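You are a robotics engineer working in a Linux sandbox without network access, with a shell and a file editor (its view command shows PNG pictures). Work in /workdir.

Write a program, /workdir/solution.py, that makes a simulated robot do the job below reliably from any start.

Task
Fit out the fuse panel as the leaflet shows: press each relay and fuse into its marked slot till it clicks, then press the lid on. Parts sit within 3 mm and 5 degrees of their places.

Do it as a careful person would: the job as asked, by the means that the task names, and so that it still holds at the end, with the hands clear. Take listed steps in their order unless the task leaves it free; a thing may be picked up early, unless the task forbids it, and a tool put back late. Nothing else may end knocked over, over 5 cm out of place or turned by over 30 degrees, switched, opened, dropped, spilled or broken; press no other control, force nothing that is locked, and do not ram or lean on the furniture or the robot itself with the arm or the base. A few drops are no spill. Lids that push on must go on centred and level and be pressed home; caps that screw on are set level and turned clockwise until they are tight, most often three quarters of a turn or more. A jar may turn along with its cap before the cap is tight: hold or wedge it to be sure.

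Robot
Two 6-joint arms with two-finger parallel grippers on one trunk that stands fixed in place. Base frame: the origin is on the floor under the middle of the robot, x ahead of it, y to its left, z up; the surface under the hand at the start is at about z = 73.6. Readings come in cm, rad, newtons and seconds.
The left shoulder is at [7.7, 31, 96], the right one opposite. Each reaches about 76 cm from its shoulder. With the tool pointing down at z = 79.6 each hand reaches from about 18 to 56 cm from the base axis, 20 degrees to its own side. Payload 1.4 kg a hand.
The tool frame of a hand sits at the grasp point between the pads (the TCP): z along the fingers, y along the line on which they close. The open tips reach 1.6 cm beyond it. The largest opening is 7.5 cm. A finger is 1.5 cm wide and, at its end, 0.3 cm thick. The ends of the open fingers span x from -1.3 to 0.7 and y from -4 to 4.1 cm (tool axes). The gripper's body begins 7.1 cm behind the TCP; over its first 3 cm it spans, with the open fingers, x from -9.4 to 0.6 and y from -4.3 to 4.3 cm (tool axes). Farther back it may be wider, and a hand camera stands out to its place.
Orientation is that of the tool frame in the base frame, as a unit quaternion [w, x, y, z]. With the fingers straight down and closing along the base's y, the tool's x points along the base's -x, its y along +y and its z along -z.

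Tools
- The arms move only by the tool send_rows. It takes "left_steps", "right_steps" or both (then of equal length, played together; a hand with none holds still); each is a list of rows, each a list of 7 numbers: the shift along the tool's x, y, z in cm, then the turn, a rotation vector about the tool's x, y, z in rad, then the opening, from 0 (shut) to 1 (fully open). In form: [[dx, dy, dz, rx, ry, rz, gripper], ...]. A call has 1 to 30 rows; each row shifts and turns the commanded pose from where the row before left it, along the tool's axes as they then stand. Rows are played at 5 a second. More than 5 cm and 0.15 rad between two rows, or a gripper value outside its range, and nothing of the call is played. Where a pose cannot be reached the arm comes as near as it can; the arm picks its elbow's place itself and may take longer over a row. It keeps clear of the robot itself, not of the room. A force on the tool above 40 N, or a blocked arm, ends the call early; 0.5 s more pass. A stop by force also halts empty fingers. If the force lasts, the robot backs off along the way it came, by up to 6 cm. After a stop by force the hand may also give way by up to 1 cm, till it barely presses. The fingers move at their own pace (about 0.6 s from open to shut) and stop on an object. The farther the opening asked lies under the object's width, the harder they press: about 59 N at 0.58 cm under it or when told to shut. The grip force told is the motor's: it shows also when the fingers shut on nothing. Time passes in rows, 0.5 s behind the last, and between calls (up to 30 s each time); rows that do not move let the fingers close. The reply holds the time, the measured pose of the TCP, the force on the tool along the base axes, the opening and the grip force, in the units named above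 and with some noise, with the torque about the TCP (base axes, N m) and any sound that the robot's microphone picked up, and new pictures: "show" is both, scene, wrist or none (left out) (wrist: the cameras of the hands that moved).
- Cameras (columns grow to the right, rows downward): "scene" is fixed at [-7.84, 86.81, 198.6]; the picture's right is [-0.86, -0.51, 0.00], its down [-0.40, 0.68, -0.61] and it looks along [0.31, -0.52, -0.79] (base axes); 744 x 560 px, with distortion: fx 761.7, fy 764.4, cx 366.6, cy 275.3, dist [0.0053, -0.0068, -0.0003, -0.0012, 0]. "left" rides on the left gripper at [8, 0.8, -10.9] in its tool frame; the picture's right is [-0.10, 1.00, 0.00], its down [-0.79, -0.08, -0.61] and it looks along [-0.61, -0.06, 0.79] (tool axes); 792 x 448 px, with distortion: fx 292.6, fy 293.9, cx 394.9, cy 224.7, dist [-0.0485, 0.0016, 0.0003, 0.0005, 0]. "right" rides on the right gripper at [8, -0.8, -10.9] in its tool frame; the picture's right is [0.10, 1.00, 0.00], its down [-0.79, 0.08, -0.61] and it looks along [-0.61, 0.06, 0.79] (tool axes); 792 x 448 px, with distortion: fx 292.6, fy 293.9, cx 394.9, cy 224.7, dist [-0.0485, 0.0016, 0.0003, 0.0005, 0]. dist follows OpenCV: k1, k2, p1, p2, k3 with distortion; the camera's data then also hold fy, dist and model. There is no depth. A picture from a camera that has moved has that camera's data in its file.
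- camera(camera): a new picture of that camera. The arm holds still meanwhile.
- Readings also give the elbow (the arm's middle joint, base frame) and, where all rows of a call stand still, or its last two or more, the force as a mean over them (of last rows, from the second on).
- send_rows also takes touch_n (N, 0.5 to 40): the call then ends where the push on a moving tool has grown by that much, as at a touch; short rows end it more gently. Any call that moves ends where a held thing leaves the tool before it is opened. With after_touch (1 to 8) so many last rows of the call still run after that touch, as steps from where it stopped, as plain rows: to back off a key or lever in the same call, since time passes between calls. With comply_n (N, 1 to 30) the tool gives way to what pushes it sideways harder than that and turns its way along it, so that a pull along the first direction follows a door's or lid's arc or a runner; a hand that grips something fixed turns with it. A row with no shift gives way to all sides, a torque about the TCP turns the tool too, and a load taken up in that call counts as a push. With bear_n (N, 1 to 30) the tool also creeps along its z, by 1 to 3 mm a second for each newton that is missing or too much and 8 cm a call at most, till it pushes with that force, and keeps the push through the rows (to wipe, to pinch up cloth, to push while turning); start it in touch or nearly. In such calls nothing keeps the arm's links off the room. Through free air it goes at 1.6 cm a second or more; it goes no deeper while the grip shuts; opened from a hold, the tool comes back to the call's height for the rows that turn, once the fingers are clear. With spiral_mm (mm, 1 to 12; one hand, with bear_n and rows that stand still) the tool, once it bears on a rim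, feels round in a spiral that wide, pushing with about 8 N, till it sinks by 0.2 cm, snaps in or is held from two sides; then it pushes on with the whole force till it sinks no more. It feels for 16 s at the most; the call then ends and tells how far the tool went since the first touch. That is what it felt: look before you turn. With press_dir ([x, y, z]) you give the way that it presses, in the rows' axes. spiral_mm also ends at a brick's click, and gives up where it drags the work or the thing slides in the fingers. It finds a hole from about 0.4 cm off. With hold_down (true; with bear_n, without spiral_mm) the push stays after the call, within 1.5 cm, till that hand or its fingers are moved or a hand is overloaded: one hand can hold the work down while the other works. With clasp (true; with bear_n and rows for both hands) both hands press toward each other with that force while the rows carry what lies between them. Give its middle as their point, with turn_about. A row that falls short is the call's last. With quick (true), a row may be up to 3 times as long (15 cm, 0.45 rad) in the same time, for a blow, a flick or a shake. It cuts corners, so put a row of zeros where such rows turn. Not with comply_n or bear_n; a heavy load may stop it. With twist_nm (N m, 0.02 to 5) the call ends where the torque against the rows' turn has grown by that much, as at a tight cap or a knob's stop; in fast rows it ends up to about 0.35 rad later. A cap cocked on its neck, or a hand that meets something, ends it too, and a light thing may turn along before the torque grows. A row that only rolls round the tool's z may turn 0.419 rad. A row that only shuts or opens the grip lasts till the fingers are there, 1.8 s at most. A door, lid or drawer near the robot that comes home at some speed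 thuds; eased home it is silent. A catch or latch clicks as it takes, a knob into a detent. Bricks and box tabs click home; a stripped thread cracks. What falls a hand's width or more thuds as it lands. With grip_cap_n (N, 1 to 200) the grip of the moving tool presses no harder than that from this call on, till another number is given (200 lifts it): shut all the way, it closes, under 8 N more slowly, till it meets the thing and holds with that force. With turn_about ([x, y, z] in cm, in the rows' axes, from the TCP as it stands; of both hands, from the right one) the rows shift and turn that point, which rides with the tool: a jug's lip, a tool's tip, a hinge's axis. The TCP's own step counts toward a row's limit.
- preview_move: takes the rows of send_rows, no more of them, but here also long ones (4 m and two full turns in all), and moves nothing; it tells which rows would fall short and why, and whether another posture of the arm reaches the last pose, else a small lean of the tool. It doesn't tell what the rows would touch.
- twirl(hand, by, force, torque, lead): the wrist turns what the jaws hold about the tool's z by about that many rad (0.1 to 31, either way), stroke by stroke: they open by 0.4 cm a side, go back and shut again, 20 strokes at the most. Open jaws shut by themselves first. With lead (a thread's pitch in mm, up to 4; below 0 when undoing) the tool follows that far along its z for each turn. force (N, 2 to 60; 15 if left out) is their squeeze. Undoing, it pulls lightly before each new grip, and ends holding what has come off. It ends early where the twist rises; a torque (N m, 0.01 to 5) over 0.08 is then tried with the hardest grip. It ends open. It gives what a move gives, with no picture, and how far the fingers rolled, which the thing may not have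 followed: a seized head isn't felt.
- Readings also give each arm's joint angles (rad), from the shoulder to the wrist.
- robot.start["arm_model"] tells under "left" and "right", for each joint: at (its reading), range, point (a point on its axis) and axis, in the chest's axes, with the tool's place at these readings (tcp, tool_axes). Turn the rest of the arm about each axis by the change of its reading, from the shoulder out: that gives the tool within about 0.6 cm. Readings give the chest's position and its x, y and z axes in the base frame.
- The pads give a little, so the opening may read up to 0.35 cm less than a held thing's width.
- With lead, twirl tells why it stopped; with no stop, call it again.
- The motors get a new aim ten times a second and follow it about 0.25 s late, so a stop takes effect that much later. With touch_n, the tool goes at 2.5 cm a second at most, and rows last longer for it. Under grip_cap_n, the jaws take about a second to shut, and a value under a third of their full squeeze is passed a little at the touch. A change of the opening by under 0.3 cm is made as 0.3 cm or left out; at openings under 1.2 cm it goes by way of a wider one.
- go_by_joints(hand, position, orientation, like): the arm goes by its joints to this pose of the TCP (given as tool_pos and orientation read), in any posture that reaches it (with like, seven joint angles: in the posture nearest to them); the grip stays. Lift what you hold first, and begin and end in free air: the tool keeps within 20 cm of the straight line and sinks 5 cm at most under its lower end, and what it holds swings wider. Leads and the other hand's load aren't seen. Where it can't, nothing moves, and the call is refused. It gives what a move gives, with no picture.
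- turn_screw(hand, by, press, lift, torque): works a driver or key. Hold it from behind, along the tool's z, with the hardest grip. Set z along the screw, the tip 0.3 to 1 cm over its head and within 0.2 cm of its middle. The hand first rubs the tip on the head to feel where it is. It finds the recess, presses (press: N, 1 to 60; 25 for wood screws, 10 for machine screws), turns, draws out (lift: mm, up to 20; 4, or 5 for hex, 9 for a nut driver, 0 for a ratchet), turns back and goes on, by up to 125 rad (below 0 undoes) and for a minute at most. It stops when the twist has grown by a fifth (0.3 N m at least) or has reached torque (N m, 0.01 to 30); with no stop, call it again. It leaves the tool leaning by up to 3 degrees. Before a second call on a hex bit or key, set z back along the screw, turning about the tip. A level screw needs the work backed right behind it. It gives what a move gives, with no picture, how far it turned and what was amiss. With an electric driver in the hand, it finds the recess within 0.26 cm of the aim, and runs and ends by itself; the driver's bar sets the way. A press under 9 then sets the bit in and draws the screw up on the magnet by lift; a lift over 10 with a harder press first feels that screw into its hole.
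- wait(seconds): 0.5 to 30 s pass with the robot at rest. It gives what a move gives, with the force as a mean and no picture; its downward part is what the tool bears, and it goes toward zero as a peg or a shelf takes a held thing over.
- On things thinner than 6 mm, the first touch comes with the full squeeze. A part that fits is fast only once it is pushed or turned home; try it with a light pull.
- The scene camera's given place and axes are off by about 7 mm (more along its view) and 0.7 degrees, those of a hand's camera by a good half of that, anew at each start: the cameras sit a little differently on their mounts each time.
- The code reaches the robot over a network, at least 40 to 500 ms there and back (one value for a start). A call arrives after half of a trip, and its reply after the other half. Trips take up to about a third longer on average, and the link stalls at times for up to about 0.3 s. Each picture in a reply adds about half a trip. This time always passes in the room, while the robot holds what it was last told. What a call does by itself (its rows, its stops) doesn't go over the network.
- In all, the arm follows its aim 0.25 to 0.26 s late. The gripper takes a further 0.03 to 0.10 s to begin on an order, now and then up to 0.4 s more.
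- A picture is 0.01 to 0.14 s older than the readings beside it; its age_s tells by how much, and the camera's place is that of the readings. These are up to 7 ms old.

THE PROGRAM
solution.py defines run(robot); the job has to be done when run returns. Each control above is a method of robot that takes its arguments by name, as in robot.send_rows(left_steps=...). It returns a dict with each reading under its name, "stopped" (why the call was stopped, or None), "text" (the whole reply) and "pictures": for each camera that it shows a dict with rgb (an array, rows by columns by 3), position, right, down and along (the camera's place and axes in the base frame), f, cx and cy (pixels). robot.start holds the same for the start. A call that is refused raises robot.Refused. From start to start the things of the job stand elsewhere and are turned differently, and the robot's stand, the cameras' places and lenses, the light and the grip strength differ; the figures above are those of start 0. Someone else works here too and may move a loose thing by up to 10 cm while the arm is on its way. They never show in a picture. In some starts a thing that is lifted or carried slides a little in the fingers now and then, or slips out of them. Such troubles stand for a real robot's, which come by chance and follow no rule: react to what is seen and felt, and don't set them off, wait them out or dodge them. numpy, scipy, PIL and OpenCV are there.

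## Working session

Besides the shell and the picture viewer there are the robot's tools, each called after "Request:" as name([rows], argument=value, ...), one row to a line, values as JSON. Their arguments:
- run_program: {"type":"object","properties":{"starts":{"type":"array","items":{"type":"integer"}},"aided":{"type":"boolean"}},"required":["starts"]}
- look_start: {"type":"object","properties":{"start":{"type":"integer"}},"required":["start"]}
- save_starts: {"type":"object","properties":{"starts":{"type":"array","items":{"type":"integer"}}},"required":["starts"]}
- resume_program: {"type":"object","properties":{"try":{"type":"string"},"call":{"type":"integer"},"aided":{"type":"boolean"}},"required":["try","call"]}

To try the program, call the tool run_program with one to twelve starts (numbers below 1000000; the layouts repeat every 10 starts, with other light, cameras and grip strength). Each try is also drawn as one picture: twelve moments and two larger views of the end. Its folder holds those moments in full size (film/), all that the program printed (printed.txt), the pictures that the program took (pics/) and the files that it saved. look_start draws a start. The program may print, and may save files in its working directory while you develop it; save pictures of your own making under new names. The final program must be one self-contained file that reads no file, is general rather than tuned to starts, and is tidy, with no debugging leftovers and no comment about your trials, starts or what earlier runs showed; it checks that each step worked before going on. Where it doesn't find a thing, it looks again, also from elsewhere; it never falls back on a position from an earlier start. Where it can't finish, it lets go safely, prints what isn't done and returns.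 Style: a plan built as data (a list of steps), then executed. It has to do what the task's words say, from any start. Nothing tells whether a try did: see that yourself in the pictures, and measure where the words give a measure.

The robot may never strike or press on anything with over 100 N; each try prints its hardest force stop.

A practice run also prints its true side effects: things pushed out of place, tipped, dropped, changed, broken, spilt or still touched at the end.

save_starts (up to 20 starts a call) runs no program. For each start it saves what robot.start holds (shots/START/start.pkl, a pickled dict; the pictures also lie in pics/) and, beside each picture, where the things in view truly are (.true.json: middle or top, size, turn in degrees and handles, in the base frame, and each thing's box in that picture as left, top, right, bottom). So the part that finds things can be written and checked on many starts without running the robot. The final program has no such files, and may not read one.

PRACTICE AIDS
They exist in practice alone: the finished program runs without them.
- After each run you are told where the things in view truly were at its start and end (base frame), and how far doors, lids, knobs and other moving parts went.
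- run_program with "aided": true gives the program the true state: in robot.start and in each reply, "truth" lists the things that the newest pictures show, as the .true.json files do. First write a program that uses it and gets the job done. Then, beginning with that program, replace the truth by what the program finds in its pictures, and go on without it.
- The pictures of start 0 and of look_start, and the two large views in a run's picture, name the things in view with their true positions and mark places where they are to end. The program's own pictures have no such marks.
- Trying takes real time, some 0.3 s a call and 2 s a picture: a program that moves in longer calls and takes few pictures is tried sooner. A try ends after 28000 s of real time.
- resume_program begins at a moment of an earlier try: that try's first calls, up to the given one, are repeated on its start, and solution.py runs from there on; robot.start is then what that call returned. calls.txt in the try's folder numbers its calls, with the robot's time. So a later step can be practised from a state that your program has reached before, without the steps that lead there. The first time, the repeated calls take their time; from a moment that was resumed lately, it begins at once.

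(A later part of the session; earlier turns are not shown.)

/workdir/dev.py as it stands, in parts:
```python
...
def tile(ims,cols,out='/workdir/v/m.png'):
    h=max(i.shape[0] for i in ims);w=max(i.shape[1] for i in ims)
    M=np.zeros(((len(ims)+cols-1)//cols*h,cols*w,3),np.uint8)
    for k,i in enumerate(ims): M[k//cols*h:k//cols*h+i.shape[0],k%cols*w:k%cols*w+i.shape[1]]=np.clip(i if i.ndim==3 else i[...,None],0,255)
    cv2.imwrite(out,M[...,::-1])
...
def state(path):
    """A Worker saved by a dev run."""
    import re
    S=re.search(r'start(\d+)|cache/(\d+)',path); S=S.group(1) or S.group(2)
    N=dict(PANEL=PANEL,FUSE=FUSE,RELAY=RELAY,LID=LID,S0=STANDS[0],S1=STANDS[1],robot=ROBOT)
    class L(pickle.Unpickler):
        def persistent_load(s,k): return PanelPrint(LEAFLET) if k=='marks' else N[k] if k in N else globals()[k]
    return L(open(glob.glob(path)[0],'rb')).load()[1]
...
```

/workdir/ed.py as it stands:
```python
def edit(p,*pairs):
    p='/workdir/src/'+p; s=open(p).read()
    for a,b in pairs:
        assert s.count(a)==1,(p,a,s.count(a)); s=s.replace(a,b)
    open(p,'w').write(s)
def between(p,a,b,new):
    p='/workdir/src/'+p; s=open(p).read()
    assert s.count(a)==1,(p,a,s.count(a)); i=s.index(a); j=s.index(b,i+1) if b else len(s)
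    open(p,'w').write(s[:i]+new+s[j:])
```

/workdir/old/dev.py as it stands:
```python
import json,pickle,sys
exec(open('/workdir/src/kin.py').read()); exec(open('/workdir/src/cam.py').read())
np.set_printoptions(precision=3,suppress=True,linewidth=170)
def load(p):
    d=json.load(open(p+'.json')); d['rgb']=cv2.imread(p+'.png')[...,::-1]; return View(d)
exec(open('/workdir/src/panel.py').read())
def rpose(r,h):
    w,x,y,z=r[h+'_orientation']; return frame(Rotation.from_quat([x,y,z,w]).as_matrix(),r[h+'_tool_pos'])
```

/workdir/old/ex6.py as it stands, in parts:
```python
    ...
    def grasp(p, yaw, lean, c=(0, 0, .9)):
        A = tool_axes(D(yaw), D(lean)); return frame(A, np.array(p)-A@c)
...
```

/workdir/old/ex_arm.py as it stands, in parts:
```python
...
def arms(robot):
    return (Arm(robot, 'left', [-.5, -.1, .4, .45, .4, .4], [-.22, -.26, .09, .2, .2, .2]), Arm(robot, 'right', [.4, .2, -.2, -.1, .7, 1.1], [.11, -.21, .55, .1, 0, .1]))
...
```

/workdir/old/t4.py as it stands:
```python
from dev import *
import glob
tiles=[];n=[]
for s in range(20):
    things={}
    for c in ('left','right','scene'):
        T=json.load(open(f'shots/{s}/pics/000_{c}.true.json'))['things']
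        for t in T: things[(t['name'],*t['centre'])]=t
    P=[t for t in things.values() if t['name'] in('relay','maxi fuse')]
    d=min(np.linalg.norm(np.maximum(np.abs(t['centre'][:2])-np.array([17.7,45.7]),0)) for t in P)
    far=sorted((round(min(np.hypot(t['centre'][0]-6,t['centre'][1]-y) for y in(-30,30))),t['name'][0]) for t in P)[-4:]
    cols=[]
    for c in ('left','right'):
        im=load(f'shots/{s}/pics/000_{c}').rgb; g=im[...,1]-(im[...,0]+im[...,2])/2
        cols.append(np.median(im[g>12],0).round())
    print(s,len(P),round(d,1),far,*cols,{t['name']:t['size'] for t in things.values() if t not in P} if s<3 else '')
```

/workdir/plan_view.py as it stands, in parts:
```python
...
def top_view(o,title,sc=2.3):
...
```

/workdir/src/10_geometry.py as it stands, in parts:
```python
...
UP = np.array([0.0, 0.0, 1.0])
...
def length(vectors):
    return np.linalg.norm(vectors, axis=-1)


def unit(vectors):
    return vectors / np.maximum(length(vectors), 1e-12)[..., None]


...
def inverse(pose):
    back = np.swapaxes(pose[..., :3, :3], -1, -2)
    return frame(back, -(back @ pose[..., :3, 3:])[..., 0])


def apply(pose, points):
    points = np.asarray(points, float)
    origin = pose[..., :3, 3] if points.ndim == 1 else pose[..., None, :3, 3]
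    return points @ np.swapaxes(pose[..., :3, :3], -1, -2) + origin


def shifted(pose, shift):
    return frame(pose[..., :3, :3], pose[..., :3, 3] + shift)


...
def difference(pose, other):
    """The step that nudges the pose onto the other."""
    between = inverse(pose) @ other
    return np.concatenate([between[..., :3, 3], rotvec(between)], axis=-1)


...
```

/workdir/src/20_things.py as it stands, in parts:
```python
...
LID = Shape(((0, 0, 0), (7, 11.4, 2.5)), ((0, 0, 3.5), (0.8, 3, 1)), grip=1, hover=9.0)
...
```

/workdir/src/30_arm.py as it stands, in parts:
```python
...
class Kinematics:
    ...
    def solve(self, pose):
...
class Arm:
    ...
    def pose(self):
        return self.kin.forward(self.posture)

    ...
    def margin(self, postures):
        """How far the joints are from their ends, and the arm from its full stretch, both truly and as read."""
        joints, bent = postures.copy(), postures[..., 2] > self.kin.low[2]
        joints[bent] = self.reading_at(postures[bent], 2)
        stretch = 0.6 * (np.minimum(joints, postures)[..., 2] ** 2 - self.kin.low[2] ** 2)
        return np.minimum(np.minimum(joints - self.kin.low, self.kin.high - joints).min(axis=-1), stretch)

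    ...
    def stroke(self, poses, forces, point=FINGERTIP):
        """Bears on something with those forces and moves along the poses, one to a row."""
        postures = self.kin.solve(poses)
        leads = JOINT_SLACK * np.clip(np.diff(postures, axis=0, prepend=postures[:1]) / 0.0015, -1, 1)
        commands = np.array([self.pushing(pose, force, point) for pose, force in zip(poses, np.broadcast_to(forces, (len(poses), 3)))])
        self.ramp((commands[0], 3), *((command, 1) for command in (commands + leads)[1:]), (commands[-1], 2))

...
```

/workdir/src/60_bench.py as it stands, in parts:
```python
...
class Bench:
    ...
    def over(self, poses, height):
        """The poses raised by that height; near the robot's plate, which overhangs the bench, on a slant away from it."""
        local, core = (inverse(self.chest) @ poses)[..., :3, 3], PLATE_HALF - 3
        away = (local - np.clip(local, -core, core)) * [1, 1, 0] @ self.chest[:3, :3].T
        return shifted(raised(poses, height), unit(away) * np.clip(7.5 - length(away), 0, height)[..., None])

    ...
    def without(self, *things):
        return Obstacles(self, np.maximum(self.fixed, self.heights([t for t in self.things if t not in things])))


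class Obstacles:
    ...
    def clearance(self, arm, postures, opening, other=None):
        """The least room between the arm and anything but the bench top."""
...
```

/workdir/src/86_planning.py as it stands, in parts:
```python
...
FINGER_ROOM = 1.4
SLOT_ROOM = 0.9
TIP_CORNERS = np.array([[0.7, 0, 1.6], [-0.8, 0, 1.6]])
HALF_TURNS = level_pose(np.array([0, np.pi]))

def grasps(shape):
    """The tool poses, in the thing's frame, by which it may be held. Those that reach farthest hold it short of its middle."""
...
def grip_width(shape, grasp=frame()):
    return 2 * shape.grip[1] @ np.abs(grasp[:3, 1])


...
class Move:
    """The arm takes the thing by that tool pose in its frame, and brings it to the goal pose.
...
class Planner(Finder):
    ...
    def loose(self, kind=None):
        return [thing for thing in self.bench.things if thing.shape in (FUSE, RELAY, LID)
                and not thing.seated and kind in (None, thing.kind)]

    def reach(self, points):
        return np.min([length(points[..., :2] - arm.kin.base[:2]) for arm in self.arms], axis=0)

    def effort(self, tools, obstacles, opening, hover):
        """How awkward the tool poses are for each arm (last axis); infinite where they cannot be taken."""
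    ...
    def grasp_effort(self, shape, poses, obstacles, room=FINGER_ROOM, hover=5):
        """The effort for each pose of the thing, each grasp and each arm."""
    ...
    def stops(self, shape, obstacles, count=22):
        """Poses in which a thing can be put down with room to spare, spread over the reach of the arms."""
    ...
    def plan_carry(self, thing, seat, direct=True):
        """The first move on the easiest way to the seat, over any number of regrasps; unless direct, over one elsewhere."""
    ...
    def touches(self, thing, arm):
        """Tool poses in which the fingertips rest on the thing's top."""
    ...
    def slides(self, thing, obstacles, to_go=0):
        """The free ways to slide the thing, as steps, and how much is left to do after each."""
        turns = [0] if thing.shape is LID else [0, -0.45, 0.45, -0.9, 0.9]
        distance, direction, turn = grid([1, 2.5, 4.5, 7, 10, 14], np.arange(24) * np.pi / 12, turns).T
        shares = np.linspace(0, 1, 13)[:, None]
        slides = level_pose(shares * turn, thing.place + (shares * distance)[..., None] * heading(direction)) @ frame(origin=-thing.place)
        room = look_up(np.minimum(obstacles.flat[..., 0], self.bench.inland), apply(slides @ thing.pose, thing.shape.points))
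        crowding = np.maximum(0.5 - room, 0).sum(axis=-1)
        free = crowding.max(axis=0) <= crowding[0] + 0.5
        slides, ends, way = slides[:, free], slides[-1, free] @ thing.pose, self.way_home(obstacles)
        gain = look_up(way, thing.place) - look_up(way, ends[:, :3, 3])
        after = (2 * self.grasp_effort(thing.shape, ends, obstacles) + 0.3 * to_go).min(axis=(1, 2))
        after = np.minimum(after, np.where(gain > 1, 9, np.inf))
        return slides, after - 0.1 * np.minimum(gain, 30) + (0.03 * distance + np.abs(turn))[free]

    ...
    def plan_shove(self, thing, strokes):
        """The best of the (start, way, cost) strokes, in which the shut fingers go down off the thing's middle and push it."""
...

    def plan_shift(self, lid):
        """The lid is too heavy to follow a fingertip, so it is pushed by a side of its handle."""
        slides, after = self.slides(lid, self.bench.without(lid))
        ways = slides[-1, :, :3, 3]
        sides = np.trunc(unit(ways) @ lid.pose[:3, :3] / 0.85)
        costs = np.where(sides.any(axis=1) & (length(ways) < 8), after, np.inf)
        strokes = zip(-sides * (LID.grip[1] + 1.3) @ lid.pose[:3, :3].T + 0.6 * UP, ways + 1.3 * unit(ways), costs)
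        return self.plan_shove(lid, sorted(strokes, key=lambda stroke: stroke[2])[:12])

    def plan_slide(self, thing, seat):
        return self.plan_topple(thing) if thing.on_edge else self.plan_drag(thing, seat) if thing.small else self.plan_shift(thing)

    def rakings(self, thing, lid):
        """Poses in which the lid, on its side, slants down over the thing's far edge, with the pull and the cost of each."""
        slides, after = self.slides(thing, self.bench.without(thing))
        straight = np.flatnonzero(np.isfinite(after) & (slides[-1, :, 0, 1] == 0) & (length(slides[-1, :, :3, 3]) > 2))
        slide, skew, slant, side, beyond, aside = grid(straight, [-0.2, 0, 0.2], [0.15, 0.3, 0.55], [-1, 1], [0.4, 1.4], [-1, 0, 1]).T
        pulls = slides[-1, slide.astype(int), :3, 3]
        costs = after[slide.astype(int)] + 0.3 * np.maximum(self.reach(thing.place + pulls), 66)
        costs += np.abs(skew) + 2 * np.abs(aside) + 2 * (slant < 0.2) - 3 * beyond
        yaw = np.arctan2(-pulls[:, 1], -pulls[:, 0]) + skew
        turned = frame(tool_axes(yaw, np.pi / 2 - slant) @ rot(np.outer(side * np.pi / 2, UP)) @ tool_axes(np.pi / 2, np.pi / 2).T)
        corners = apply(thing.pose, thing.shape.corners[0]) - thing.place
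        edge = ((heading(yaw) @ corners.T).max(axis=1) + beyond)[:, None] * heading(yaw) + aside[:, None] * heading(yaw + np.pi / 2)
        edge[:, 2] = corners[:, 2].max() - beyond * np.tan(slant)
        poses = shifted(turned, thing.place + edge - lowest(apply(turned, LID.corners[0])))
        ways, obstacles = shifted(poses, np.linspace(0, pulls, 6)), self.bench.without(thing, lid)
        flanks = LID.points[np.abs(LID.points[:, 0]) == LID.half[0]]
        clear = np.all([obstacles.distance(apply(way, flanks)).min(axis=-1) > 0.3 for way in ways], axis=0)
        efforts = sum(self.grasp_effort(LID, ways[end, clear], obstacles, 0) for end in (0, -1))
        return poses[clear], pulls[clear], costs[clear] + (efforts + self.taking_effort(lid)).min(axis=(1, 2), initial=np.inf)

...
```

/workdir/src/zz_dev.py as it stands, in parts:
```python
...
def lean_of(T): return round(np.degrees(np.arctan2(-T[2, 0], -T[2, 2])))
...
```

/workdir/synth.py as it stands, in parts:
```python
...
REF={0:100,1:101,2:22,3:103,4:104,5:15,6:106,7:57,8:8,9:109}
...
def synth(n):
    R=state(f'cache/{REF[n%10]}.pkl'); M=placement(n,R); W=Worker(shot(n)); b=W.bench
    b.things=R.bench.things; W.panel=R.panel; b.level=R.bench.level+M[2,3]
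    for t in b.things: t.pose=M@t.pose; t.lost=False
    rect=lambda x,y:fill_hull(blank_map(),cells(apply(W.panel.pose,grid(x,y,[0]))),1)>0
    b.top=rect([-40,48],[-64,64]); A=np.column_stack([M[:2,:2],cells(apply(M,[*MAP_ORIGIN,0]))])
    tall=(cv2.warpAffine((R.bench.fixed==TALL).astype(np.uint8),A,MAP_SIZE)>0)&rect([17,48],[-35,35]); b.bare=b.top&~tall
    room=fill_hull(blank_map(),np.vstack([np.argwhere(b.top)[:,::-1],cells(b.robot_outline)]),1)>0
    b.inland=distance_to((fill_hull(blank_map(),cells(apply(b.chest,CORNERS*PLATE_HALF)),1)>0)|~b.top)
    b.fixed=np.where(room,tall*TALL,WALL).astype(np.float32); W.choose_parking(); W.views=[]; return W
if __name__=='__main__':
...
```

```bash
cd /workdir && cat plan_view.py | head -30; cat > /tmp/a.py <<'E'
from synth import *
from plan_view import top_view
ims=[]
for n in (14,19,57,20,4,12):
    W=synth(n); lid=W.loose('lid')[0]; ob=W.bench.without(lid)
    arm=min(W.arms,key=lambda a:length(a.kin.base-lid.place))
    r=unit((lid.place-arm.kin.base)*[1,1,0])
    print(n,arm.name,'radial in lid frame',r@lid.pose[:3,:3],'level',W.bench.level)
    H=grasps(LID)
    for k,h in enumerate(H):
        T=lid.pose@h
        if T[:3,2]@r<.5: continue
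        q=arm.kin.solve(W.bench.over(T,np.array([0,5])))
        m=arm.margin(q); room=ob.clearance(arm,q,grip_width(LID)+1.4)
        print('   ',k//14,lean_of(T),m,room,q[0]) if m.min()>-.2 else 0
    ims.append(top_view(W))
print(ims[0].shape)
tile([cv2.resize(i,None,fx=.6,fy=.6) for i in ims],3)
E
python3 - < /tmp/a.py
```

```text
from dev import *
def top_view(o,title,sc=2.3):
    im=np.zeros((*MAP_SIZE[::-1],3),np.uint8); b=o.bench
    im[b.top]=(40,70,50); im[b.bare]=(70,120,85); im[b.fixed==TALL]=(90,40,90); im[b.fixed==WALL]=(25,25,40)
    fill_hull(im,cells(apply(b.chest,CORNERS*PLATE_HALF)),(110,110,130))
    for t in b.things:
        for k,box in enumerate(apply(t.pose,t.shape.corners)): fill_hull(im,cells(box),(255,255,255) if k and t.kind!='panel' else COLOURS.get(t.kind,(200,200,200) if t.kind=='stand' else (0,0,0)))
    for a in o.arms:
        for r in (3,60,75): cv2.circle(im,tuple(cells(a.kin.base).astype(int).tolist()),int(r/CELL),(255,255,0),1)
    im=np.ascontiguousarray(im[20:-20,100:600].transpose(1,0,2)[::-1,::-1]); im=cv2.resize(im,None,fx=sc*CELL,fy=sc*CELL,interpolation=cv2.INTER_AREA)
    cv2.putText(im,title,(3,14),0,.5,(255,255,0)); return im
if __name__=='__main__': tile([top_view(stocked(f'011_start{s}',Planner),s,3) for s in sys.argv[1:]],2)
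14 right radial in lid frame [ 0.91 -0.41  0.  ] level 74.1Traceback (most recent call last):
  File "<stdin>", line 15, in <module>
NameError: name 'lean_of' is not defined
```

View /workdir/v/m.png

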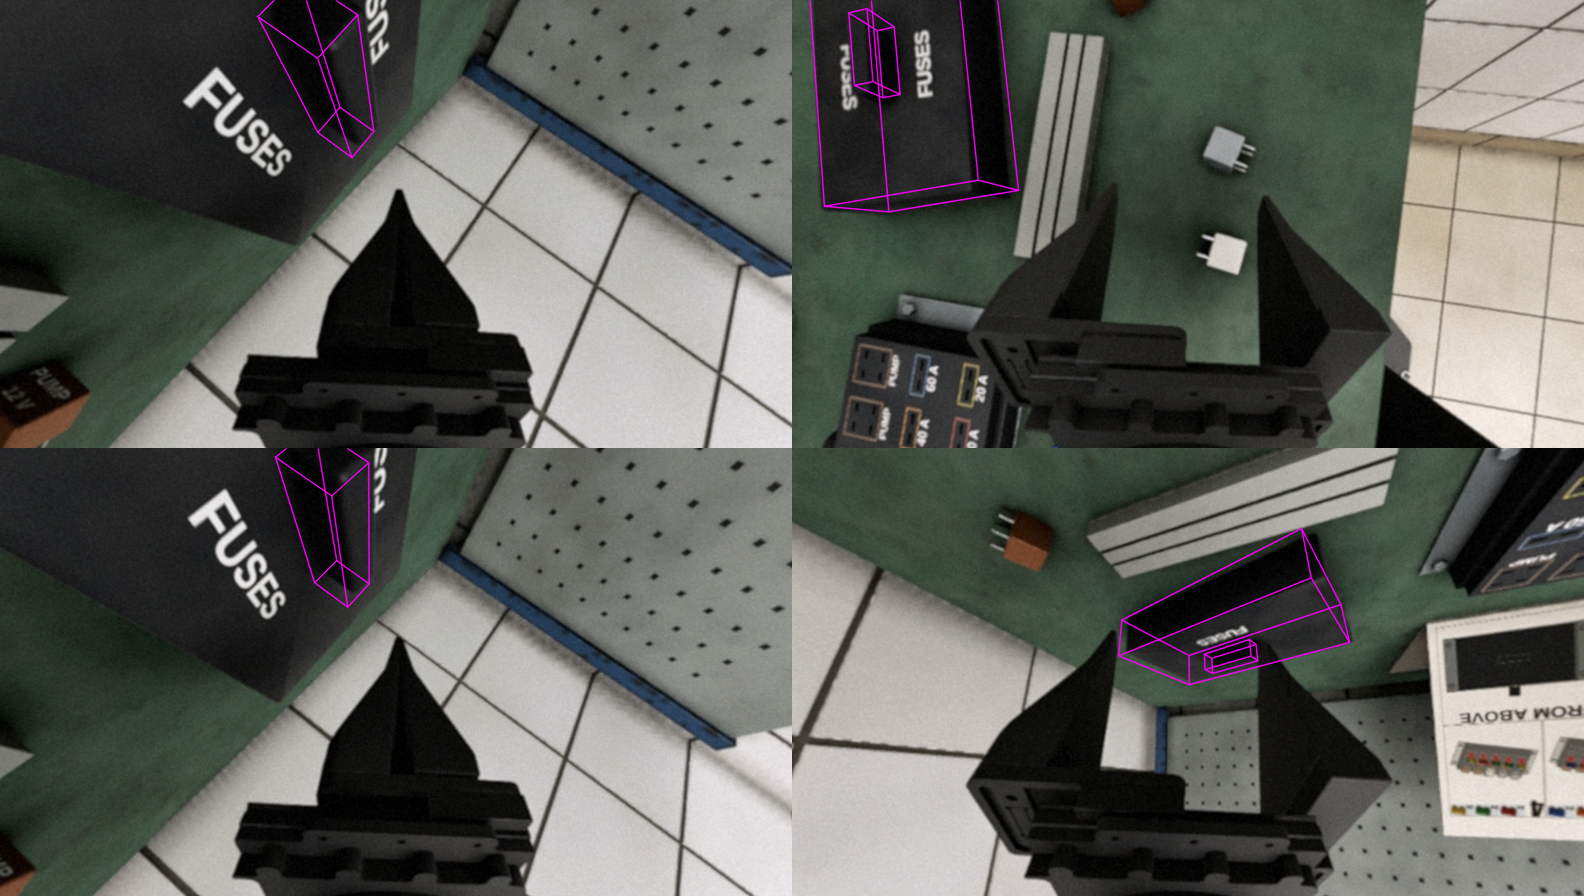

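```bash
cd /workdir && echo "def lean_of(T): return round(np.degrees(np.arctan2(-T[2,0],-T[2,2])))" >> dev.py && sed -i 's/top_view(W))/top_view(W,str(n)))/; s/tile(\[cv2.resize.*/tile(ims,3)/' /tmp/a.py && python3 - < /tmp/a.py
```

```text
14 right radial in lid frame [ 0.91 -0.41  0.  ] level 74.1
    0 34 [-0.15 -0.15] [6.73 9.  ] [ 0.23  1.44  0.    1.16  0.25 -0.4 ]
    0 42 [-0.15 -0.15] [4.53 8.64] [ 0.21  1.47  0.    1.    0.32 -0.37]
    0 48 [-0.15 -0.15] [3.04 7.38] [ 0.2   1.49  0.    0.88  0.36 -0.35]
    0 53 [-0.15 -0.15] [1.79 6.32] [ 0.19  1.51  0.    0.77  0.4  -0.32]
    0 57 [-0.15 -0.15] [0.91 5.47] [ 0.18  1.53  0.    0.68  0.42 -0.3 ]
    0 61 [-0.15 -0.15] [0.54 4.72] [ 0.18  1.56  0.    0.58  0.45 -0.27]
    0 64 [-0.15 -0.15] [0.57 4.25] [ 0.17  1.58  0.    0.51  0.47 -0.25]
    0 68 [0.04 0.04] [0.7  3.56] [ 0.16  1.46  0.31  0.24  0.49 -0.22]
19 right radial in lid frame [-0.5  -0.86  0.  ] level 74.2
    3 42 [-0.15 -0.15] [5.14 7.67] [ 0.07  1.46  0.    1.04  0.38 -0.46]
    3 48 [-0.15 -0.15] [5.46 8.97] [ 0.06  1.48  0.    0.92  0.44 -0.43]
    3 53 [-0.15 -0.15] [5.55 8.68] [ 0.05  1.51  0.    0.81  0.48 -0.4 ]
    3 57 [-0.15 -0.15] [6.05 8.72] [ 0.03  1.53  0.    0.72  0.52 -0.38]
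    3 61 [-0.15 -0.15] [6.63 8.96] [ 0.02  1.55  0.    0.63  0.56 -0.35]
    3 64 [-0.15 -0.15] [7.37 9.  ] [ 0.01  1.57  0.    0.55  0.58 -0.33]
    3 68 [-0.02 -0.09] [7.39 8.62] [ 0.    1.54  0.13  0.37  0.61 -0.28]
57 right radial in lid frame [ 0.91 -0.41  0.  ] level 74.7
    0 34 [-0.15 -0.15] [2.33 6.29] [-0.06  1.43  0.    1.16  0.25 -0.39]
    0 42 [-0.15 -0.15] [4.29 7.57] [-0.08  1.45  0.    1.01  0.31 -0.36]
    0 48 [-0.15 -0.15] [4.4  8.78] [-0.09  1.48  0.    0.89  0.35 -0.34]
    0 53 [-0.15 -0.15] [2.8  7.38] [-0.1   1.5   0.    0.78  0.39 -0.31]
    0 57 [-0.15 -0.15] [1.63 6.39] [-0.11  1.52  0.    0.69  0.42 -0.29]
    0 61 [-0.15 -0.15] [0.61 5.49] [-0.12  1.55  0.    0.59  0.44 -0.27]
    0 64 [-0.08 -0.15] [-0.19  4.79] [-0.12  1.53  0.07  0.48  0.46 -0.24]
    0 68 [0.06 0.05] [-1.27  3.73] [-0.13  1.42  0.36  0.22  0.48 -0.21]
20 right radial in lid frame [0.95 0.31 0.  ] level 74.8
    0 34 [-0.15 -0.15] [6.82 9.  ] [-0.34  1.43  0.    1.14 -0.19  0.28]
    0 42 [-0.15 -0.15] [5.27 9.  ] [-0.33  1.45  0.    0.99 -0.23  0.27]
    0 48 [-0.15 -0.15] [4.34 8.11] [-0.32  1.48  0.    0.86 -0.26  0.25]
    0 53 [-0.15 -0.15] [4.05 7.44] [-0.31  1.5   0.    0.75 -0.29  0.23]
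    0 57 [-0.15 -0.15] [3.9  7.16] [-0.3   1.52  0.    0.66 -0.31  0.21]
    0 61 [-0.08 -0.15] [4.28 6.93] [-0.3   1.52  0.07  0.53 -0.33  0.19]
    0 64 [0.07 0.05] [4.09 6.47] [-0.29  1.38  0.38  0.29 -0.34  0.18]
    0 68 [0.15 0.14] [4.34 6.04] [-0.29  1.34  0.53  0.11 -0.36  0.15]
4 left radial in lid frame [ 0.37 -0.93  0.  ] level 74.7
    3 34 [-0.15 -0.15] [5.57 9.  ] [ 0.32  1.43  0.    1.15 -0.22  0.34]
    3 42 [-0.15 -0.15] [4.08 8.37] [ 0.33  1.45  0.    1.   -0.28  0.32]
    3 48 [-0.15 -0.15] [3.35 7.5 ] [ 0.34  1.48  0.    0.88 -0.32  0.3 ]
    3 53 [-0.15 -0.15] [3.35 7.02] [ 0.35  1.5   0.    0.77 -0.35  0.28]
    3 57 [-0.15 -0.15] [3.65 6.84] [ 0.36  1.52  0.    0.67 -0.38  0.26]
    3 61 [0.09 0.05] [3.24 6.36] [ 0.37  1.34  0.42  0.37 -0.4   0.24]
    3 64 [0.2  0.18] [2.91 5.65] [ 0.38  1.28  0.6   0.2  -0.42  0.22]
    3 68 [0.25 0.24] [3.14 5.11] [ 0.38  1.27  0.67  0.06 -0.44  0.19]
12 right radial in lid frame [ 0.99 -0.11  0.  ] level 75.0
    0 34 [-0.15 -0.15] [6.54 8.56] [-0.01  1.43  0.    1.12  0.07 -0.1 ]
    0 42 [-0.15 -0.15] [5.04 9.  ] [-0.01  1.45  0.    0.96  0.08 -0.09]
    0 48 [-0.15 -0.15] [3.8  8.33] [-0.01  1.48  0.    0.83  0.09 -0.08]
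    0 53 [-0.15 -0.15] [2.66 7.37] [-0.02  1.5   0.    0.72  0.1  -0.08]
    0 57 [-0.15 -0.15] [1.7  6.56] [-0.02  1.52  0.    0.63  0.11 -0.07]
    0 61 [0.05 0.02] [0.8  5.69] [-0.02  1.39  0.33  0.37  0.12 -0.06]
    0 64 [0.14 0.11] [-0.06  4.85] [-0.02  1.32  0.51  0.2   0.12 -0.06]
    0 68 [0.22 0.21] [-0.68  3.86] [-0.02  1.29  0.62  0.04  0.13 -0.05]
(288, 506, 3)
```

View /workdir/v/m.png

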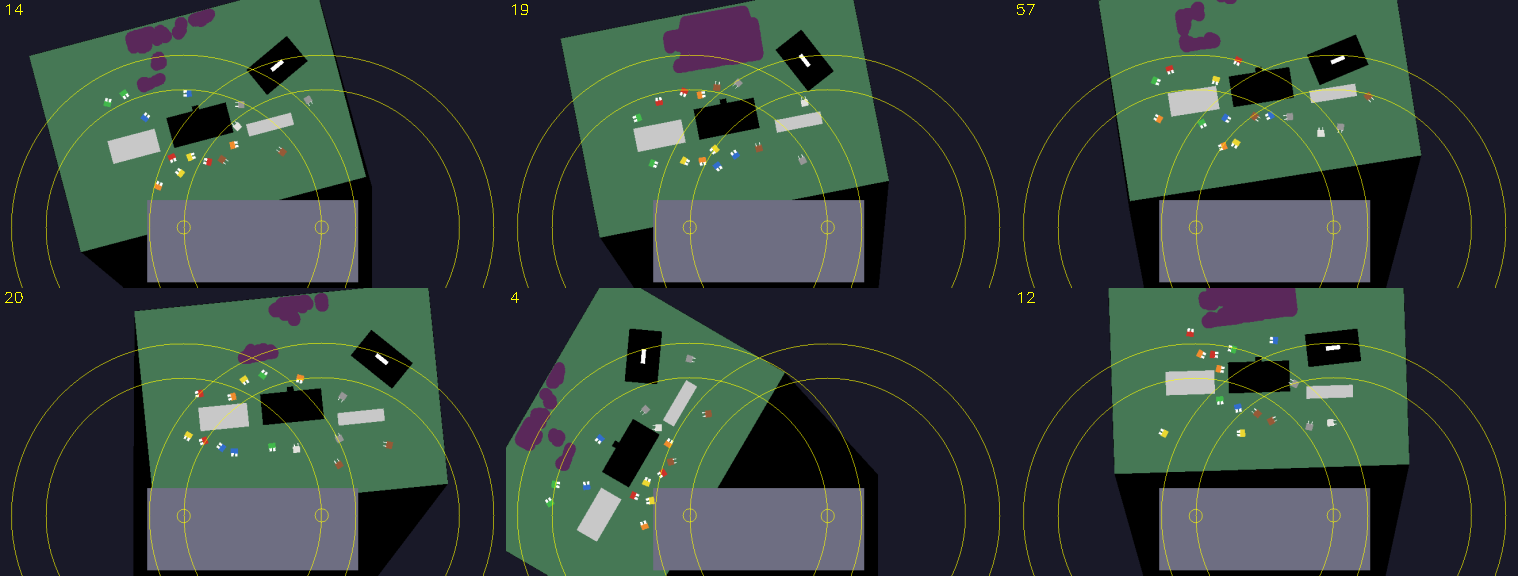

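```bash
cd /workdir && cat > /tmp/e.py <<'E'
from ed import *
between('86_planning.py','    def plan_shift(self, lid):','    def plan_slide(','''    def plan_shift(self, lid):
        """A lid that is hard to grasp is pushed squarely by a wall: the farther off the wall's middle, the more it turns."""
        obstacles = self.bench.without(lid)
        if self.grasp_effort(LID, lid.pose[None], obstacles).min() < 5:
            return Move(np.inf)
        slides, after = self.slides(lid, obstacles)
        steps = difference(lid.pose, slides[-1] @ lid.pose)
        inward = np.trunc(unit(steps[:, :3]) / 0.96)
        aside = np.cross(inward, UP) * (LID_RIM_RADIUS ** 2 * steps[:, 5] / length(steps[:, :3]))[:, None]
        walls = apply(lid.pose, aside - inward * LID.half + UP)
        starts = walls - 1.5 * inward @ lid.pose[:3, :3].T
        costs = np.where(inward.any(axis=1) & np.all(np.abs(aside) < LID.half - 1, axis=1), after, np.inf)
        strokes = zip(starts - lid.top, apply(slides[-1], walls[:, None])[:, 0] - starts, costs)
        return self.plan_shove(lid, sorted(strokes, key=lambda stroke: stroke[2])[:20])

''')
edit('86_planning.py',("turns = [0] if thing.shape is LID else [0, -0.45, 0.45, -0.9, 0.9]","turns = np.arange(-2, 3) * (0.13 if thing.shape is LID else 0.45)"),
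("SLOT_ROOM = 0.9\n","SLOT_ROOM = 0.9\nLID_RIM_RADIUS = 10.0\n"))
E
python3 - < /tmp/e.py; grep -n "def apply" -A6 src/10_geometry.py; grep -n "def difference" -A6 src/10_geometry.py; cat > /tmp/a.py <<'E'
from synth import *
for n in (14,19,57):
    W=synth(n); lid=W.loose('lid')[0]; t=time.time()
    m=W.plan_shift(lid)
    if np.isinf(m.cost): print(n,'none'); continue
    print(n,m.arm.name,round(m.cost,1),'tips',apply(m.grasp,TIP_CORNERS).ravel(),'z',m.grasp[:3,2],'x',m.grasp[:3,0],'way',(m.goal[:3,3]-lid.place)@lid.pose[:3,:3],round(time.time()-t))
E
python3 - < /tmp/a.py
```

```text
53:def apply(pose, points):
54-    points = np.asarray(points, float)
55-    origin = pose[..., :3, 3] if points.ndim == 1 else pose[..., None, :3, 3]
56-    return points @ np.swapaxes(pose[..., :3, :3], -1, -2) + origin
57-
58-
59-def shifted(pose, shift):
72:def difference(pose, other):
73-    """The step that nudges the pose onto the other."""
74-    between = inverse(pose) @ other
75-    return np.concatenate([between[..., :3, 3], rotvec(between)], axis=-1)
76-
77-
78-def heading(angle):
14 none
19 none
57 right 6.8 tips [ -5.63 -12.95   1.25  -6.5  -14.08   1.73] z [ 0.6  -0.66 -0.45] x [ 0.58  0.75 -0.32] way [-3.31  7.83  0.  ] 1
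```

```bash
cd /workdir && cat > /tmp/a.py <<'E'
from synth import *
for n in (14,19):
    W=synth(n); lid=W.loose('lid')[0]; t=time.time()
    print(n,W.grasp_effort(LID, lid.pose[None], W.bench.without(lid)).min())
    def ps(thing,strokes):
        ev,ot=W.bench.without(),W.bench.without(thing)
        for s,w,c in strokes:
            tools=shifted(W.touches(thing,W.arms[1]),s)
            print(apply(inverse(lid.pose),s+lid.top),w@lid.pose[:3,:3],round(c,1),round(W.reach(s+lid.top),1),W.effort(tools,ev,.9,3).min(),W.effort(tools,ot,.9,3).min(),W.effort(shifted(tools,w),ot,.9,3).min())
    W.plan_shove=ps
    m=W.plan_shift(lid)
E
python3 - < /tmp/a.py
```

```text
14 inf
[8.5 0.  1. ] [-11.35   1.72   0.  ] -1.1 80.8 inf inf 0.3110346563652379
[ 8.5 -1.3  1. ] [-11.58   0.83   0.  ] -1.0 81.3 inf inf 0.388846309477947
[ 8.5 -2.6  1. ] [-12.25   0.01   0.  ] -0.9 81.8 inf inf 0.4419051769231944
[8.5 0.  1. ] [-11.46  -0.89   0.  ] -0.8 80.8 inf inf 0.43248111871572803
[ 8.5 -1.3  1. ] [-11.69  -1.78   0.  ] -0.8 81.3 inf inf 0.6453234307783515
[ 8.5 -2.6  1. ] [-12.36  -2.6    0.  ] -0.8 81.8 inf inf 0.7464593401566317
[ 8.5  -3.71  1.  ] [-9.59 -0.47  0.  ] -0.5 82.3 inf inf 1.3801558765191986
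[ 8.5  -1.86  1.  ] [-8.7   0.31  0.  ] -0.5 81.5 inf inf 1.2374509693447684
[8.5 1.3 1. ] [-11.69   0.01   0.  ] -0.4 80.3 inf inf 0.30122612044785196
[8.5 0.  1. ] [-8.4   1.21  0.  ] -0.3 80.8 inf inf 0.8570758174157469
[ 8.5  -3.71  1.  ] [-9.66 -2.3   0.  ] -0.2 82.3 inf inf 1.7347620307827365
[ 8.5  -1.86  1.  ] [-8.77 -1.51  0.  ] -0.1 81.5 inf inf 1.481575430218931
[8.5 0.  1. ] [-8.47 -0.62  0.  ] 0.5 80.8 inf inf 1.107120191855392
[8.5 2.6 1. ] [-12.36   0.83   0.  ] 0.6 79.9 inf inf 0.2253018342207543
[ 8.5  -5.78  1.  ] [-7.65 -0.83  0.  ] 0.7 83.1 inf inf inf
[8.5  1.86 1.  ] [-8.7  2.1  0. ] 0.8 80.1 inf inf 0.5658575703353863
[ 8.5  -2.89  1.  ] [-6.37 -0.11  0.  ] 0.9 81.9 inf inf inf
[ 8.5  -5.78  1.  ] [-7.7 -2.   0. ] 1.0 83.1 inf inf inf
[8.5  1.86 1.  ] [-8.77  0.27  0.  ] 1.3 80.1 inf inf 0.7367420829352801
[ -3.71 -12.9    1.  ] [-3.43  9.81  0.  ] 1.4 76.1 inf inf 0.23555659219348807
19 inf
[  0.93 -12.9    1.  ] [ 3.44 15.58  0.  ] -1.3 84.2 inf inf 0.282602493503199
[ -0.93 -12.9    1.  ] [-3.15 15.62  0.  ] -1.3 85.1 inf inf 1.0401628492937955
[  0.  -12.9   1. ] [-1.68 15.4   0.  ] -1.3 84.6 inf inf 0.7527510753072462
[ -1.86 -12.9    1.  ] [-4.55 16.26  0.  ] -1.2 85.5 inf inf 1.4061793517832448
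[ -1.3 -12.9   1. ] [-0.06 11.66  0.  ] -1.0 85.2 inf inf 2.0889839654280107
[  1.86 -12.9    1.  ] [ 1.19 16.26  0.  ] -0.9 83.9 inf inf 0.28187741668760413
[ -2.6 -12.9   1. ] [-4.04 12.48  0.  ] -0.7 85.8 inf inf inf
[  0.93 -12.9    1.  ] [-0.21 15.62  0.  ] -0.7 84.2 inf inf 0.42554480976299724
[ -1.3 -12.9   1. ] [-2.67 11.69  0.  ] -0.7 85.2 inf inf inf
[  1.3 -12.9   1. ] [ 2.88 11.66  0.  ] -0.3 84.1 inf inf 0.820821451723146
[  0.  -12.9   1. ] [-1.2  11.43  0.  ] -0.2 84.6 inf inf 2.326615790835298
[ -1.86 -12.9    1.  ] [-0.48  8.77  0.  ] -0.1 85.5 inf inf inf
[  2.6 -12.9   1. ] [ 4.25 12.45  0.  ] 0.0 83.5 inf inf 0.41233723570362363
[  0.  -12.9   1. ] [0.99 8.43 0.  ] 0.1 84.6 inf inf inf
[ -3.71 -12.9    1.  ] [-3.65  9.79  0.  ] 0.2 86.3 inf inf inf
[ -1.86 -12.9    1.  ] [-2.3   8.79  0.  ] 0.3 85.5 inf inf inf
[  1.3 -12.9   1. ] [ 0.27 11.69  0.  ] 0.7 84.1 inf inf 1.3301654175467625
[  0.  -12.9   1. ] [-0.84  8.45  0.  ] 0.8 84.6 inf inf inf
[  2.6 -12.9   1. ] [ 1.64 12.48  0.  ] 0.9 83.5 inf inf 0.717984636832703
[  1.86 -12.9    1.  ] [2.45 8.77 0.  ] 1.0 83.9 inf inf 1.925793488381238
```

```bash
cd /workdir && cat > /tmp/e.py <<'E'
from ed import *
edit('86_planning.py',('''        costs = np.where(inward.any(axis=1) & np.all(np.abs(aside) < LID.half - 1, axis=1), after, np.inf)
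        strokes = zip(starts - lid.top, apply(slides[-1], walls[:, None])[:, 0] - starts, costs)
        return self.plan_shove(lid, sorted(strokes, key=lambda stroke: stroke[2])[:20])
''','''        ways = apply(slides[-1], walls[:, None])[:, 0] - starts
        usable = inward.any(axis=1) & np.all(np.abs(aside) < LID.half - 1, axis=1) & np.isfinite(after)
        return self.plan_shove(lid, zip(starts[usable] - lid.top, ways[usable], after[usable]))
'''))
E
python3 - < /tmp/e.py; cat > /tmp/a.py <<'E'
from synth import *
for n in (14,19,57):
    W=synth(n); lid=W.loose('lid')[0]; t=time.time()
    m=W.plan_shift(lid)
    if np.isinf(m.cost): print(n,'none'); continue
    print(n,m.arm.name,round(m.cost,1),'tips',apply(m.grasp,TIP_CORNERS).ravel(),'z',m.grasp[:3,2],'x',m.grasp[:3,0],'way',(m.goal[:3,3]-lid.place)@lid.pose[:3,:3],round(time.time()-t))
E
python3 - < /tmp/a.py; grep -E "MOVE|SETBACK|STEP|NOT DONE" runs/036_start12/log.txt | grep -v "shove" | cut -c1-130 | sed -n '1,32p;66,90p'; ls runs/036_start12/*.pkl
```

```text
14 right 7.1 tips [ -5.63 -12.95   1.25  -6.54 -14.04   1.73] z [ 0.57 -0.68 -0.45] x [ 0.61  0.73 -0.32] way [-3.14  7.85  0.  ] 2
19 right 5.5 tips [-8.56 10.26  1.21 -9.75 11.07  1.64] z [-0.58 -0.52 -0.62] x [ 0.79 -0.54 -0.28] way [6.89 1.75 0.  ] 2
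57 right 6.8 tips [ -5.63 -12.95   1.25  -6.5  -14.08   1.73] z [ 0.6  -0.66 -0.45] x [ 0.58  0.75 -0.32] way [-3.31  7.83  0.  ] 1
[0 0s] STEP 4 bring the parts within reach
[5 19s] MOVE drag 40 A left 16.9 lean 20 20  [69.79 20.04 75.46] [62.79 20.04 75.46] rest 0
[14 44s] SETBACK the 40 A is not where it was
[19 61s] MOVE drag 40 A left 10.5 lean 37 37 X [63.29 20.12 75.46] [61.53 18.35 75.46] rest 0
[28 89s] MOVE drag 50 A left 17.6 lean 25 25  [75.99 22.68 75.46] [72.1  24.93 75.46] rest 0
[37 110s] MOVE drag 50 A left 16.9 lean 20 20  [72.41 24.72 75.46] [72.41 38.72 75.46] rest 0
[47 132s] SETBACK the 50 A is not where it was
[52 144s] MOVE drag 50 A left 16.7 lean 25 25  [72.67 25.84 75.46] [72.67 39.84 75.46] rest 0
[63 171s] MOVE drag 50 A left 17.4 lean 25 25  [73.18 39.18 75.46] [71.36 45.94 75.46] rest 0
[73 190s] MOVE drag 50 A left 10.5 lean 25 25  [71.83 45.68 75.46] [57.83 45.68 75.46] rest 0
[82 220s] MOVE drag 50 A left 8.1 lean 37 37 X [58.69 45.56 75.46] [51.93 43.75 75.46] rest 0
[92 244s] MOVE drag 40 A left 16.6 lean 25 25  [76.4  28.05 75.46] [72.78 41.57 75.46] rest 0
[103 270s] MOVE drag 40 A left 16.8 lean 25 25  [73.45 40.51 75.46] [66.45 52.64 75.46] rest 0
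[113 297s] MOVE drag 40 A left 8.3 lean 25 25  [67.46 51.63 75.46] [53.46 51.63 75.46] rest 0
[123 321s] MOVE carry lid right 9.0 lean 61 61  [ 78.63 -29.67  77.51] [40.   28.   77.51] rest 0
[139 362s] MOVE rake lid left 3.2 lean 53 -37 X [39.79 27.84 77.51] [76.15 15.69 86.98] rest 0
[163 436s] MOVE drag 30 A left 16.7 lean 20 20  [71.41 20.87 75.46] [71.41 34.87 75.46] rest 0
[175 466s] SETBACK the 30 A is not where it was
[180 480s] MOVE drag 30 A left 17.6 lean 20 20 X [71.68 33.37 75.46] [71.68 43.37 75.46] rest 0
[189 502s] SETBACK the 30 A is not where it was
[194 514s] MOVE drag 30 A left 17.7 lean 25 25  [71.99 35.41 75.46] [71.99 45.41 75.46] rest 0
[203 537s] MOVE drag 30 A left 9.0 lean 25 25  [72.59 44.73 75.46] [59.06 48.35 75.46] rest 0
[351 1084s] MOVE drag 20 A left 7.8 lean 9 9  [41.68 43.58 75.46] [43.49 50.34 75.46] rest 0
[353 1093s] SETBACK the 20 A is not where it was
[382 1201s] MOVE carry lid left 7.1 lean 24 24  [38.29 35.1  77.51] [40.   28.   77.51] rest 0
[559 1862s] SETBACK the 20 A is not where it was
[559 1862s] STEP 5 fit FAN into slot 1 of row 1
[562 1873s] MOVE carry FAN right 4.6 lean 48 -42 X [ 44.5  -19.42  76.41] [38.   -6.   77.51] rest 0
[577 1909s] MOVE fit FAN left 2.5 lean 53 53  [37.78 -6.18 77.51] [70.46 11.43 80.31] rest 3
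[594 1953s] SETBACK the left arm stopped: stopped in row 3 (left hand): the arm was blocked; the commanded pose is now the measure
[598 1958s] STEP 6 fit FAN into slot 2 of row 1
[598 1958s] MOVE drag FAN right 10.0 lean 37 37 X [ 63.37 -13.16  76.41] [ 49.37 -13.16  76.41] rest 0
[926 2782s] MOVE drag 40 A left 9.7 lean 37 37 X [62.32 18.59 75.46] [61.36 18.33 75.46] rest 0
[935 2803s] MOVE carry 40 A left 4.4 lean 48 48  [61.73 18.62 75.46] [ 42.   -12.    75.46] rest 0
[948 2829s] MOVE fit 40 A right 1.6 lean -37 53  [ 41.81 -11.83  75.46] [66.48 -1.9  80.06] rest 0
[966 2875s] STEP 14 fit 60 A into slot 5 of row 2
[966 2875s] MOVE rake lid right 5.2 lean 61 -29 X [38.45 24.71 77.51] [80.61 -7.16 86.98] rest 0
[990 2945s] MOVE drag 60 A right 8.3 lean 25 25  [ 73.53 -16.47  75.46] [ 63.87 -13.88  75.46] rest 0
[1000 2973s] MOVE carry 60 A right 3.9 lean 42 42  [ 64.42 -13.91  75.46] [ 48.   -18.    75.46] rest 0
[1013 2998s] MOVE fit 60 A right 1.4 lean -37 53  [ 47.82 -18.    75.46] [66.61 -6.29 80.06] rest 0
[1030 3038s] STEP 15 fit 20 A into slot 1 of row 3
[1030 3038s] MOVE carry 20 A right 3.3 lean 48 48  [41.83  9.73 75.46] [44.    4.   75.46] rest 0
[1042 3063s] MOVE fit 20 A left 1.2 lean -37 53  [43.81  3.9  75.46] [61.67 11.16 80.06] rest 0
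[1061 3112s] STEP 16 fit 30 A into slot 2 of row 3
[1061 3112s] MOVE carry 30 A left 3.5 lean 48 48  [59.81 48.39 75.46] [44.    4.   75.46] rest 0
[1073 3136s] MOVE fit 30 A left 1.3 lean -37 53  [43.81  4.02 75.46] [61.8   6.76 80.06] rest 0
[1091 3179s] STEP 17 fit 30 A into slot 3 of row 3
[1091 3179s] MOVE carry 30 A left 3.6 lean 25 25  [56.64 19.57 75.46] [40.   -2.   75.46] rest 0
[1103 3201s] MOVE fit 30 A right 1.4 lean -37 53  [39.77 -1.9  75.46] [61.94  2.36 80.06] rest 0
[1120 3242s] STEP 18 fit 50 A into slot 4 of row 3
[1282 3901s] SETBACK it is out of sight or reach
[1282 3901s] NOT DONE fit 50 A into slot 4 of row 3 it is out of sight or reach
[1282 3901s] STEP 19 fit 20 A into slot 5 of row 3
[1285 3911s] MOVE carry 20 A left 3.5 lean 26 26  [41.87 43.65 75.46] [ 40.   -12.    75.46] rest 0
[1297 3940s] MOVE fit 20 A right 1.2 lean -37 53  [ 39.78 -11.87  75.46] [62.22 -6.43 80.06] rest 0
[1315 3985s] STEP 18 fit 50 A into slot 4 of row 3
    if os.path.exists('/workdir/STOP') or r['clock'] > s.start['clock'] + float(OPT.get('cap', 2400)) or len(SETBACKS) > int(OPT.g
runs/036_start12/log.pkl
runs/036_start12/state10_789.pkl
runs/036_start12/state11_822.pkl
runs/036_start12/state12_851.pkl
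runs/036_start12/state13_869.pkl
runs/036_start12/state14_966.pkl
runs/036_start12/state15_1030.pkl
runs/036_start12/state16_1061.pkl
runs/036_start12/state17_1091.pkl
runs/036_start12/state18_1120.pkl
runs/036_start12/state18_1315.pkl
runs/036_start12/state19_1282.pkl
runs/036_start12/state4_0.pkl
runs/036_start12/state5_559.pkl
runs/036_start12/state6_598.pkl
runs/036_start12/state7_653.pkl
runs/036_start12/state8_700.pkl
runs/036_start12/state9_747.pkl
```

```bash
cd /workdir && cat > /tmp/a.py <<'E'
from dev import *
for p in ('runs/036_start12/state5_559.pkl','runs/036_start12/state18_1120.pkl','runs/036_start8/state5_*.pkl'):
    W=state(p); lid=W.loose('lid')[0]
    for t in W.loose():
        if t.small and W.reach(t.place)>73:
            poses,pulls,costs=W.rakings(t,lid)
            print(p[-16:],t.kind,t.place,len(poses),np.isfinite(costs).sum(),costs.min(initial=np.inf),end=' ')
            if np.isfinite(costs).any():
                ob=W.bench.without(lid); P=poses[np.argsort(costs)[:np.isfinite(costs).sum()]]
                print([ (np.isfinite(e:=W.grasp_effort(LID,P,ob,.3,h).min(axis=(1,2))).sum(),e[0]) for h in (5,9)],W.plan_carry(lid,P[0]).cost,len(W.stops(LID,ob)),end='')
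            print()
E
python3 - < /tmp/a.py | sed 's/np.int64//g;s/np.float32//g'
```

```text
2/state5_559.pkl 60 A [82.14 -4.5  75.46] 1940 950 27.52841930397776 [((950), (1.406333)), ((938), (2.0088203))] 5.045342266559601 104
2/state5_559.pkl 50 A [85.11 32.45 75.46] 3860 1644 21.299529523849486 [((1644), (3.724259)), ((1609), (inf))] inf 104
state18_1120.pkl 50 A [85.11 32.45 75.46] 4312 1840 21.197839589118956 [((1840), (3.724074)), ((1805), (inf))] inf 174
rt8/state5_*.pkl 50 A [86.49 15.8  75.16] 1844 569 31.45443950325948 [((569), (2.2846649)), ((550), (2.292305))] inf 148
rt8/state5_*.pkl 20 A [80.27  7.56 75.16] 1830 805 29.873630830919797 [((805), (2.1309907)), ((805), (2.1743138))] inf 148
rt8/state5_*.pkl 50 A [82.85 30.27 75.16] 4362 2065 28.87972917539892 [((2065), (1.3135147)), ((2065), (1.3142213))] inf 148
rt8/state5_*.pkl 60 A [86.58 23.19 75.16] 3250 1099 30.23803507133993 [((1099), (1.9868469)), ((1043), (inf))] inf 148
```

```bash
cd /workdir && python3 - <<'E'
from ed import *
edit('86_planning.py',("self.grasp_effort(LID, ways[end, clear], obstacles, 0) for","self.grasp_effort(LID, ways[end, clear], obstacles, 0.3, LID.hover) for"))
E
cat > /tmp/a.py <<'E'
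from plan_view import *
ims=[]
for p in ('runs/036_start8/state5_*.pkl','runs/036_start8/state12_*.pkl'):
    W=state(p); lid=W.loose('lid')[0]; ob=W.bench.without(lid); S=W.stops(LID,ob)
    e=W.grasp_effort(LID,S,ob).min(axis=1)
    U={}
    for s,c in zip(S,e): k=tuple(s[:2,3].astype(int).tolist()); U[k]=np.minimum(U.get(k,np.inf),c)
    print({k:v.round(1).tolist() for k,v in U.items()})
    ims.append(top_view(W,p[-12:],3.2))
tile(ims,2)
E
python3 - < /tmp/a.py | sed -E 's/([0-9]\.[0-9])[0-9]+/\1/g'
```

```text
{(40, -50): [inf, 0.1], (50, 48): [0.1, inf], (42, 34): [0.1, inf], (38, -36): [inf, 0.1], (44, 42): [0.1, inf], (66, 50): [0.2, inf], (42, -42): [inf, 0.1], (48, 36): [0.1, inf], (48, -52): [inf, 0.1], (58, 50): [0.1, inf], (50, 42): [0.1, inf], (46, 46): [0.1, inf], (40, -46): [inf, 0.1], (44, -50): [inf, 0.1], (44, 38): [0.1, inf], (42, 46): [0.1, inf], (46, 50): [0.1, inf], (54, 50): [0.1, inf], (38, -42): [inf, 0.1]}
{(40, -50): [inf, 0.1], (50, 48): [0.1, inf], (42, -2): [0.1, 0.1], (40, -26): [0.2, 0.1], (66, -52): [inf, 0.2], (42, 34): [0.1, inf], (44, -14): [0.1, 0.1], (40, -38): [inf, 0.1], (44, 42): [0.1, inf], (66, 50): [0.2, inf], (42, -20): [0.1, 0.1], (46, -8): [0.1, 0.1], (48, 36): [0.1, inf], (42, -44): [inf, 0.1], (42, -32): [1.2, 0.1], (52, -52): [inf, 0.1], (40, 4): [0.1, 0.1], (40, -8): [0.1, 0.1], (58, 50): [0.1, inf], (50, 42): [0.1, inf], (46, -50): [inf, 0.1]}
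```

View /workdir/v/m.png

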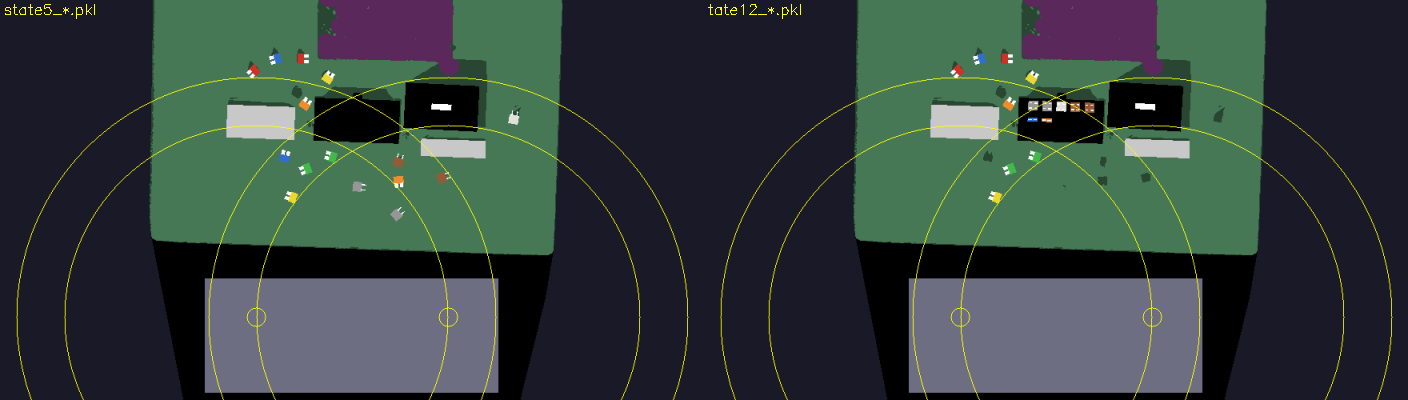

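```bash
cd /workdir
(timeout 1500 python3 t4.py s0 s20 s11 s2 s3 s43 s83 s14 s64 s4 s5 s15 s45 s6 s16 s7 s18 s9 s19 s79 57 12 8 s28 s80 s1 > /tmp/t4.txt 2>&1; awk '{f=""; for(i=1;i<=NF;i++) if($i ~ /FAIL|^20:|:s[lr]|:r[lr]/) f=f" "$i; print $1,$2,f}' /tmp/t4.txt)
```

```text
Still running in the background as job /tmp/bash_jobs.1000/08ea62b625c3 (pid 16239).
```

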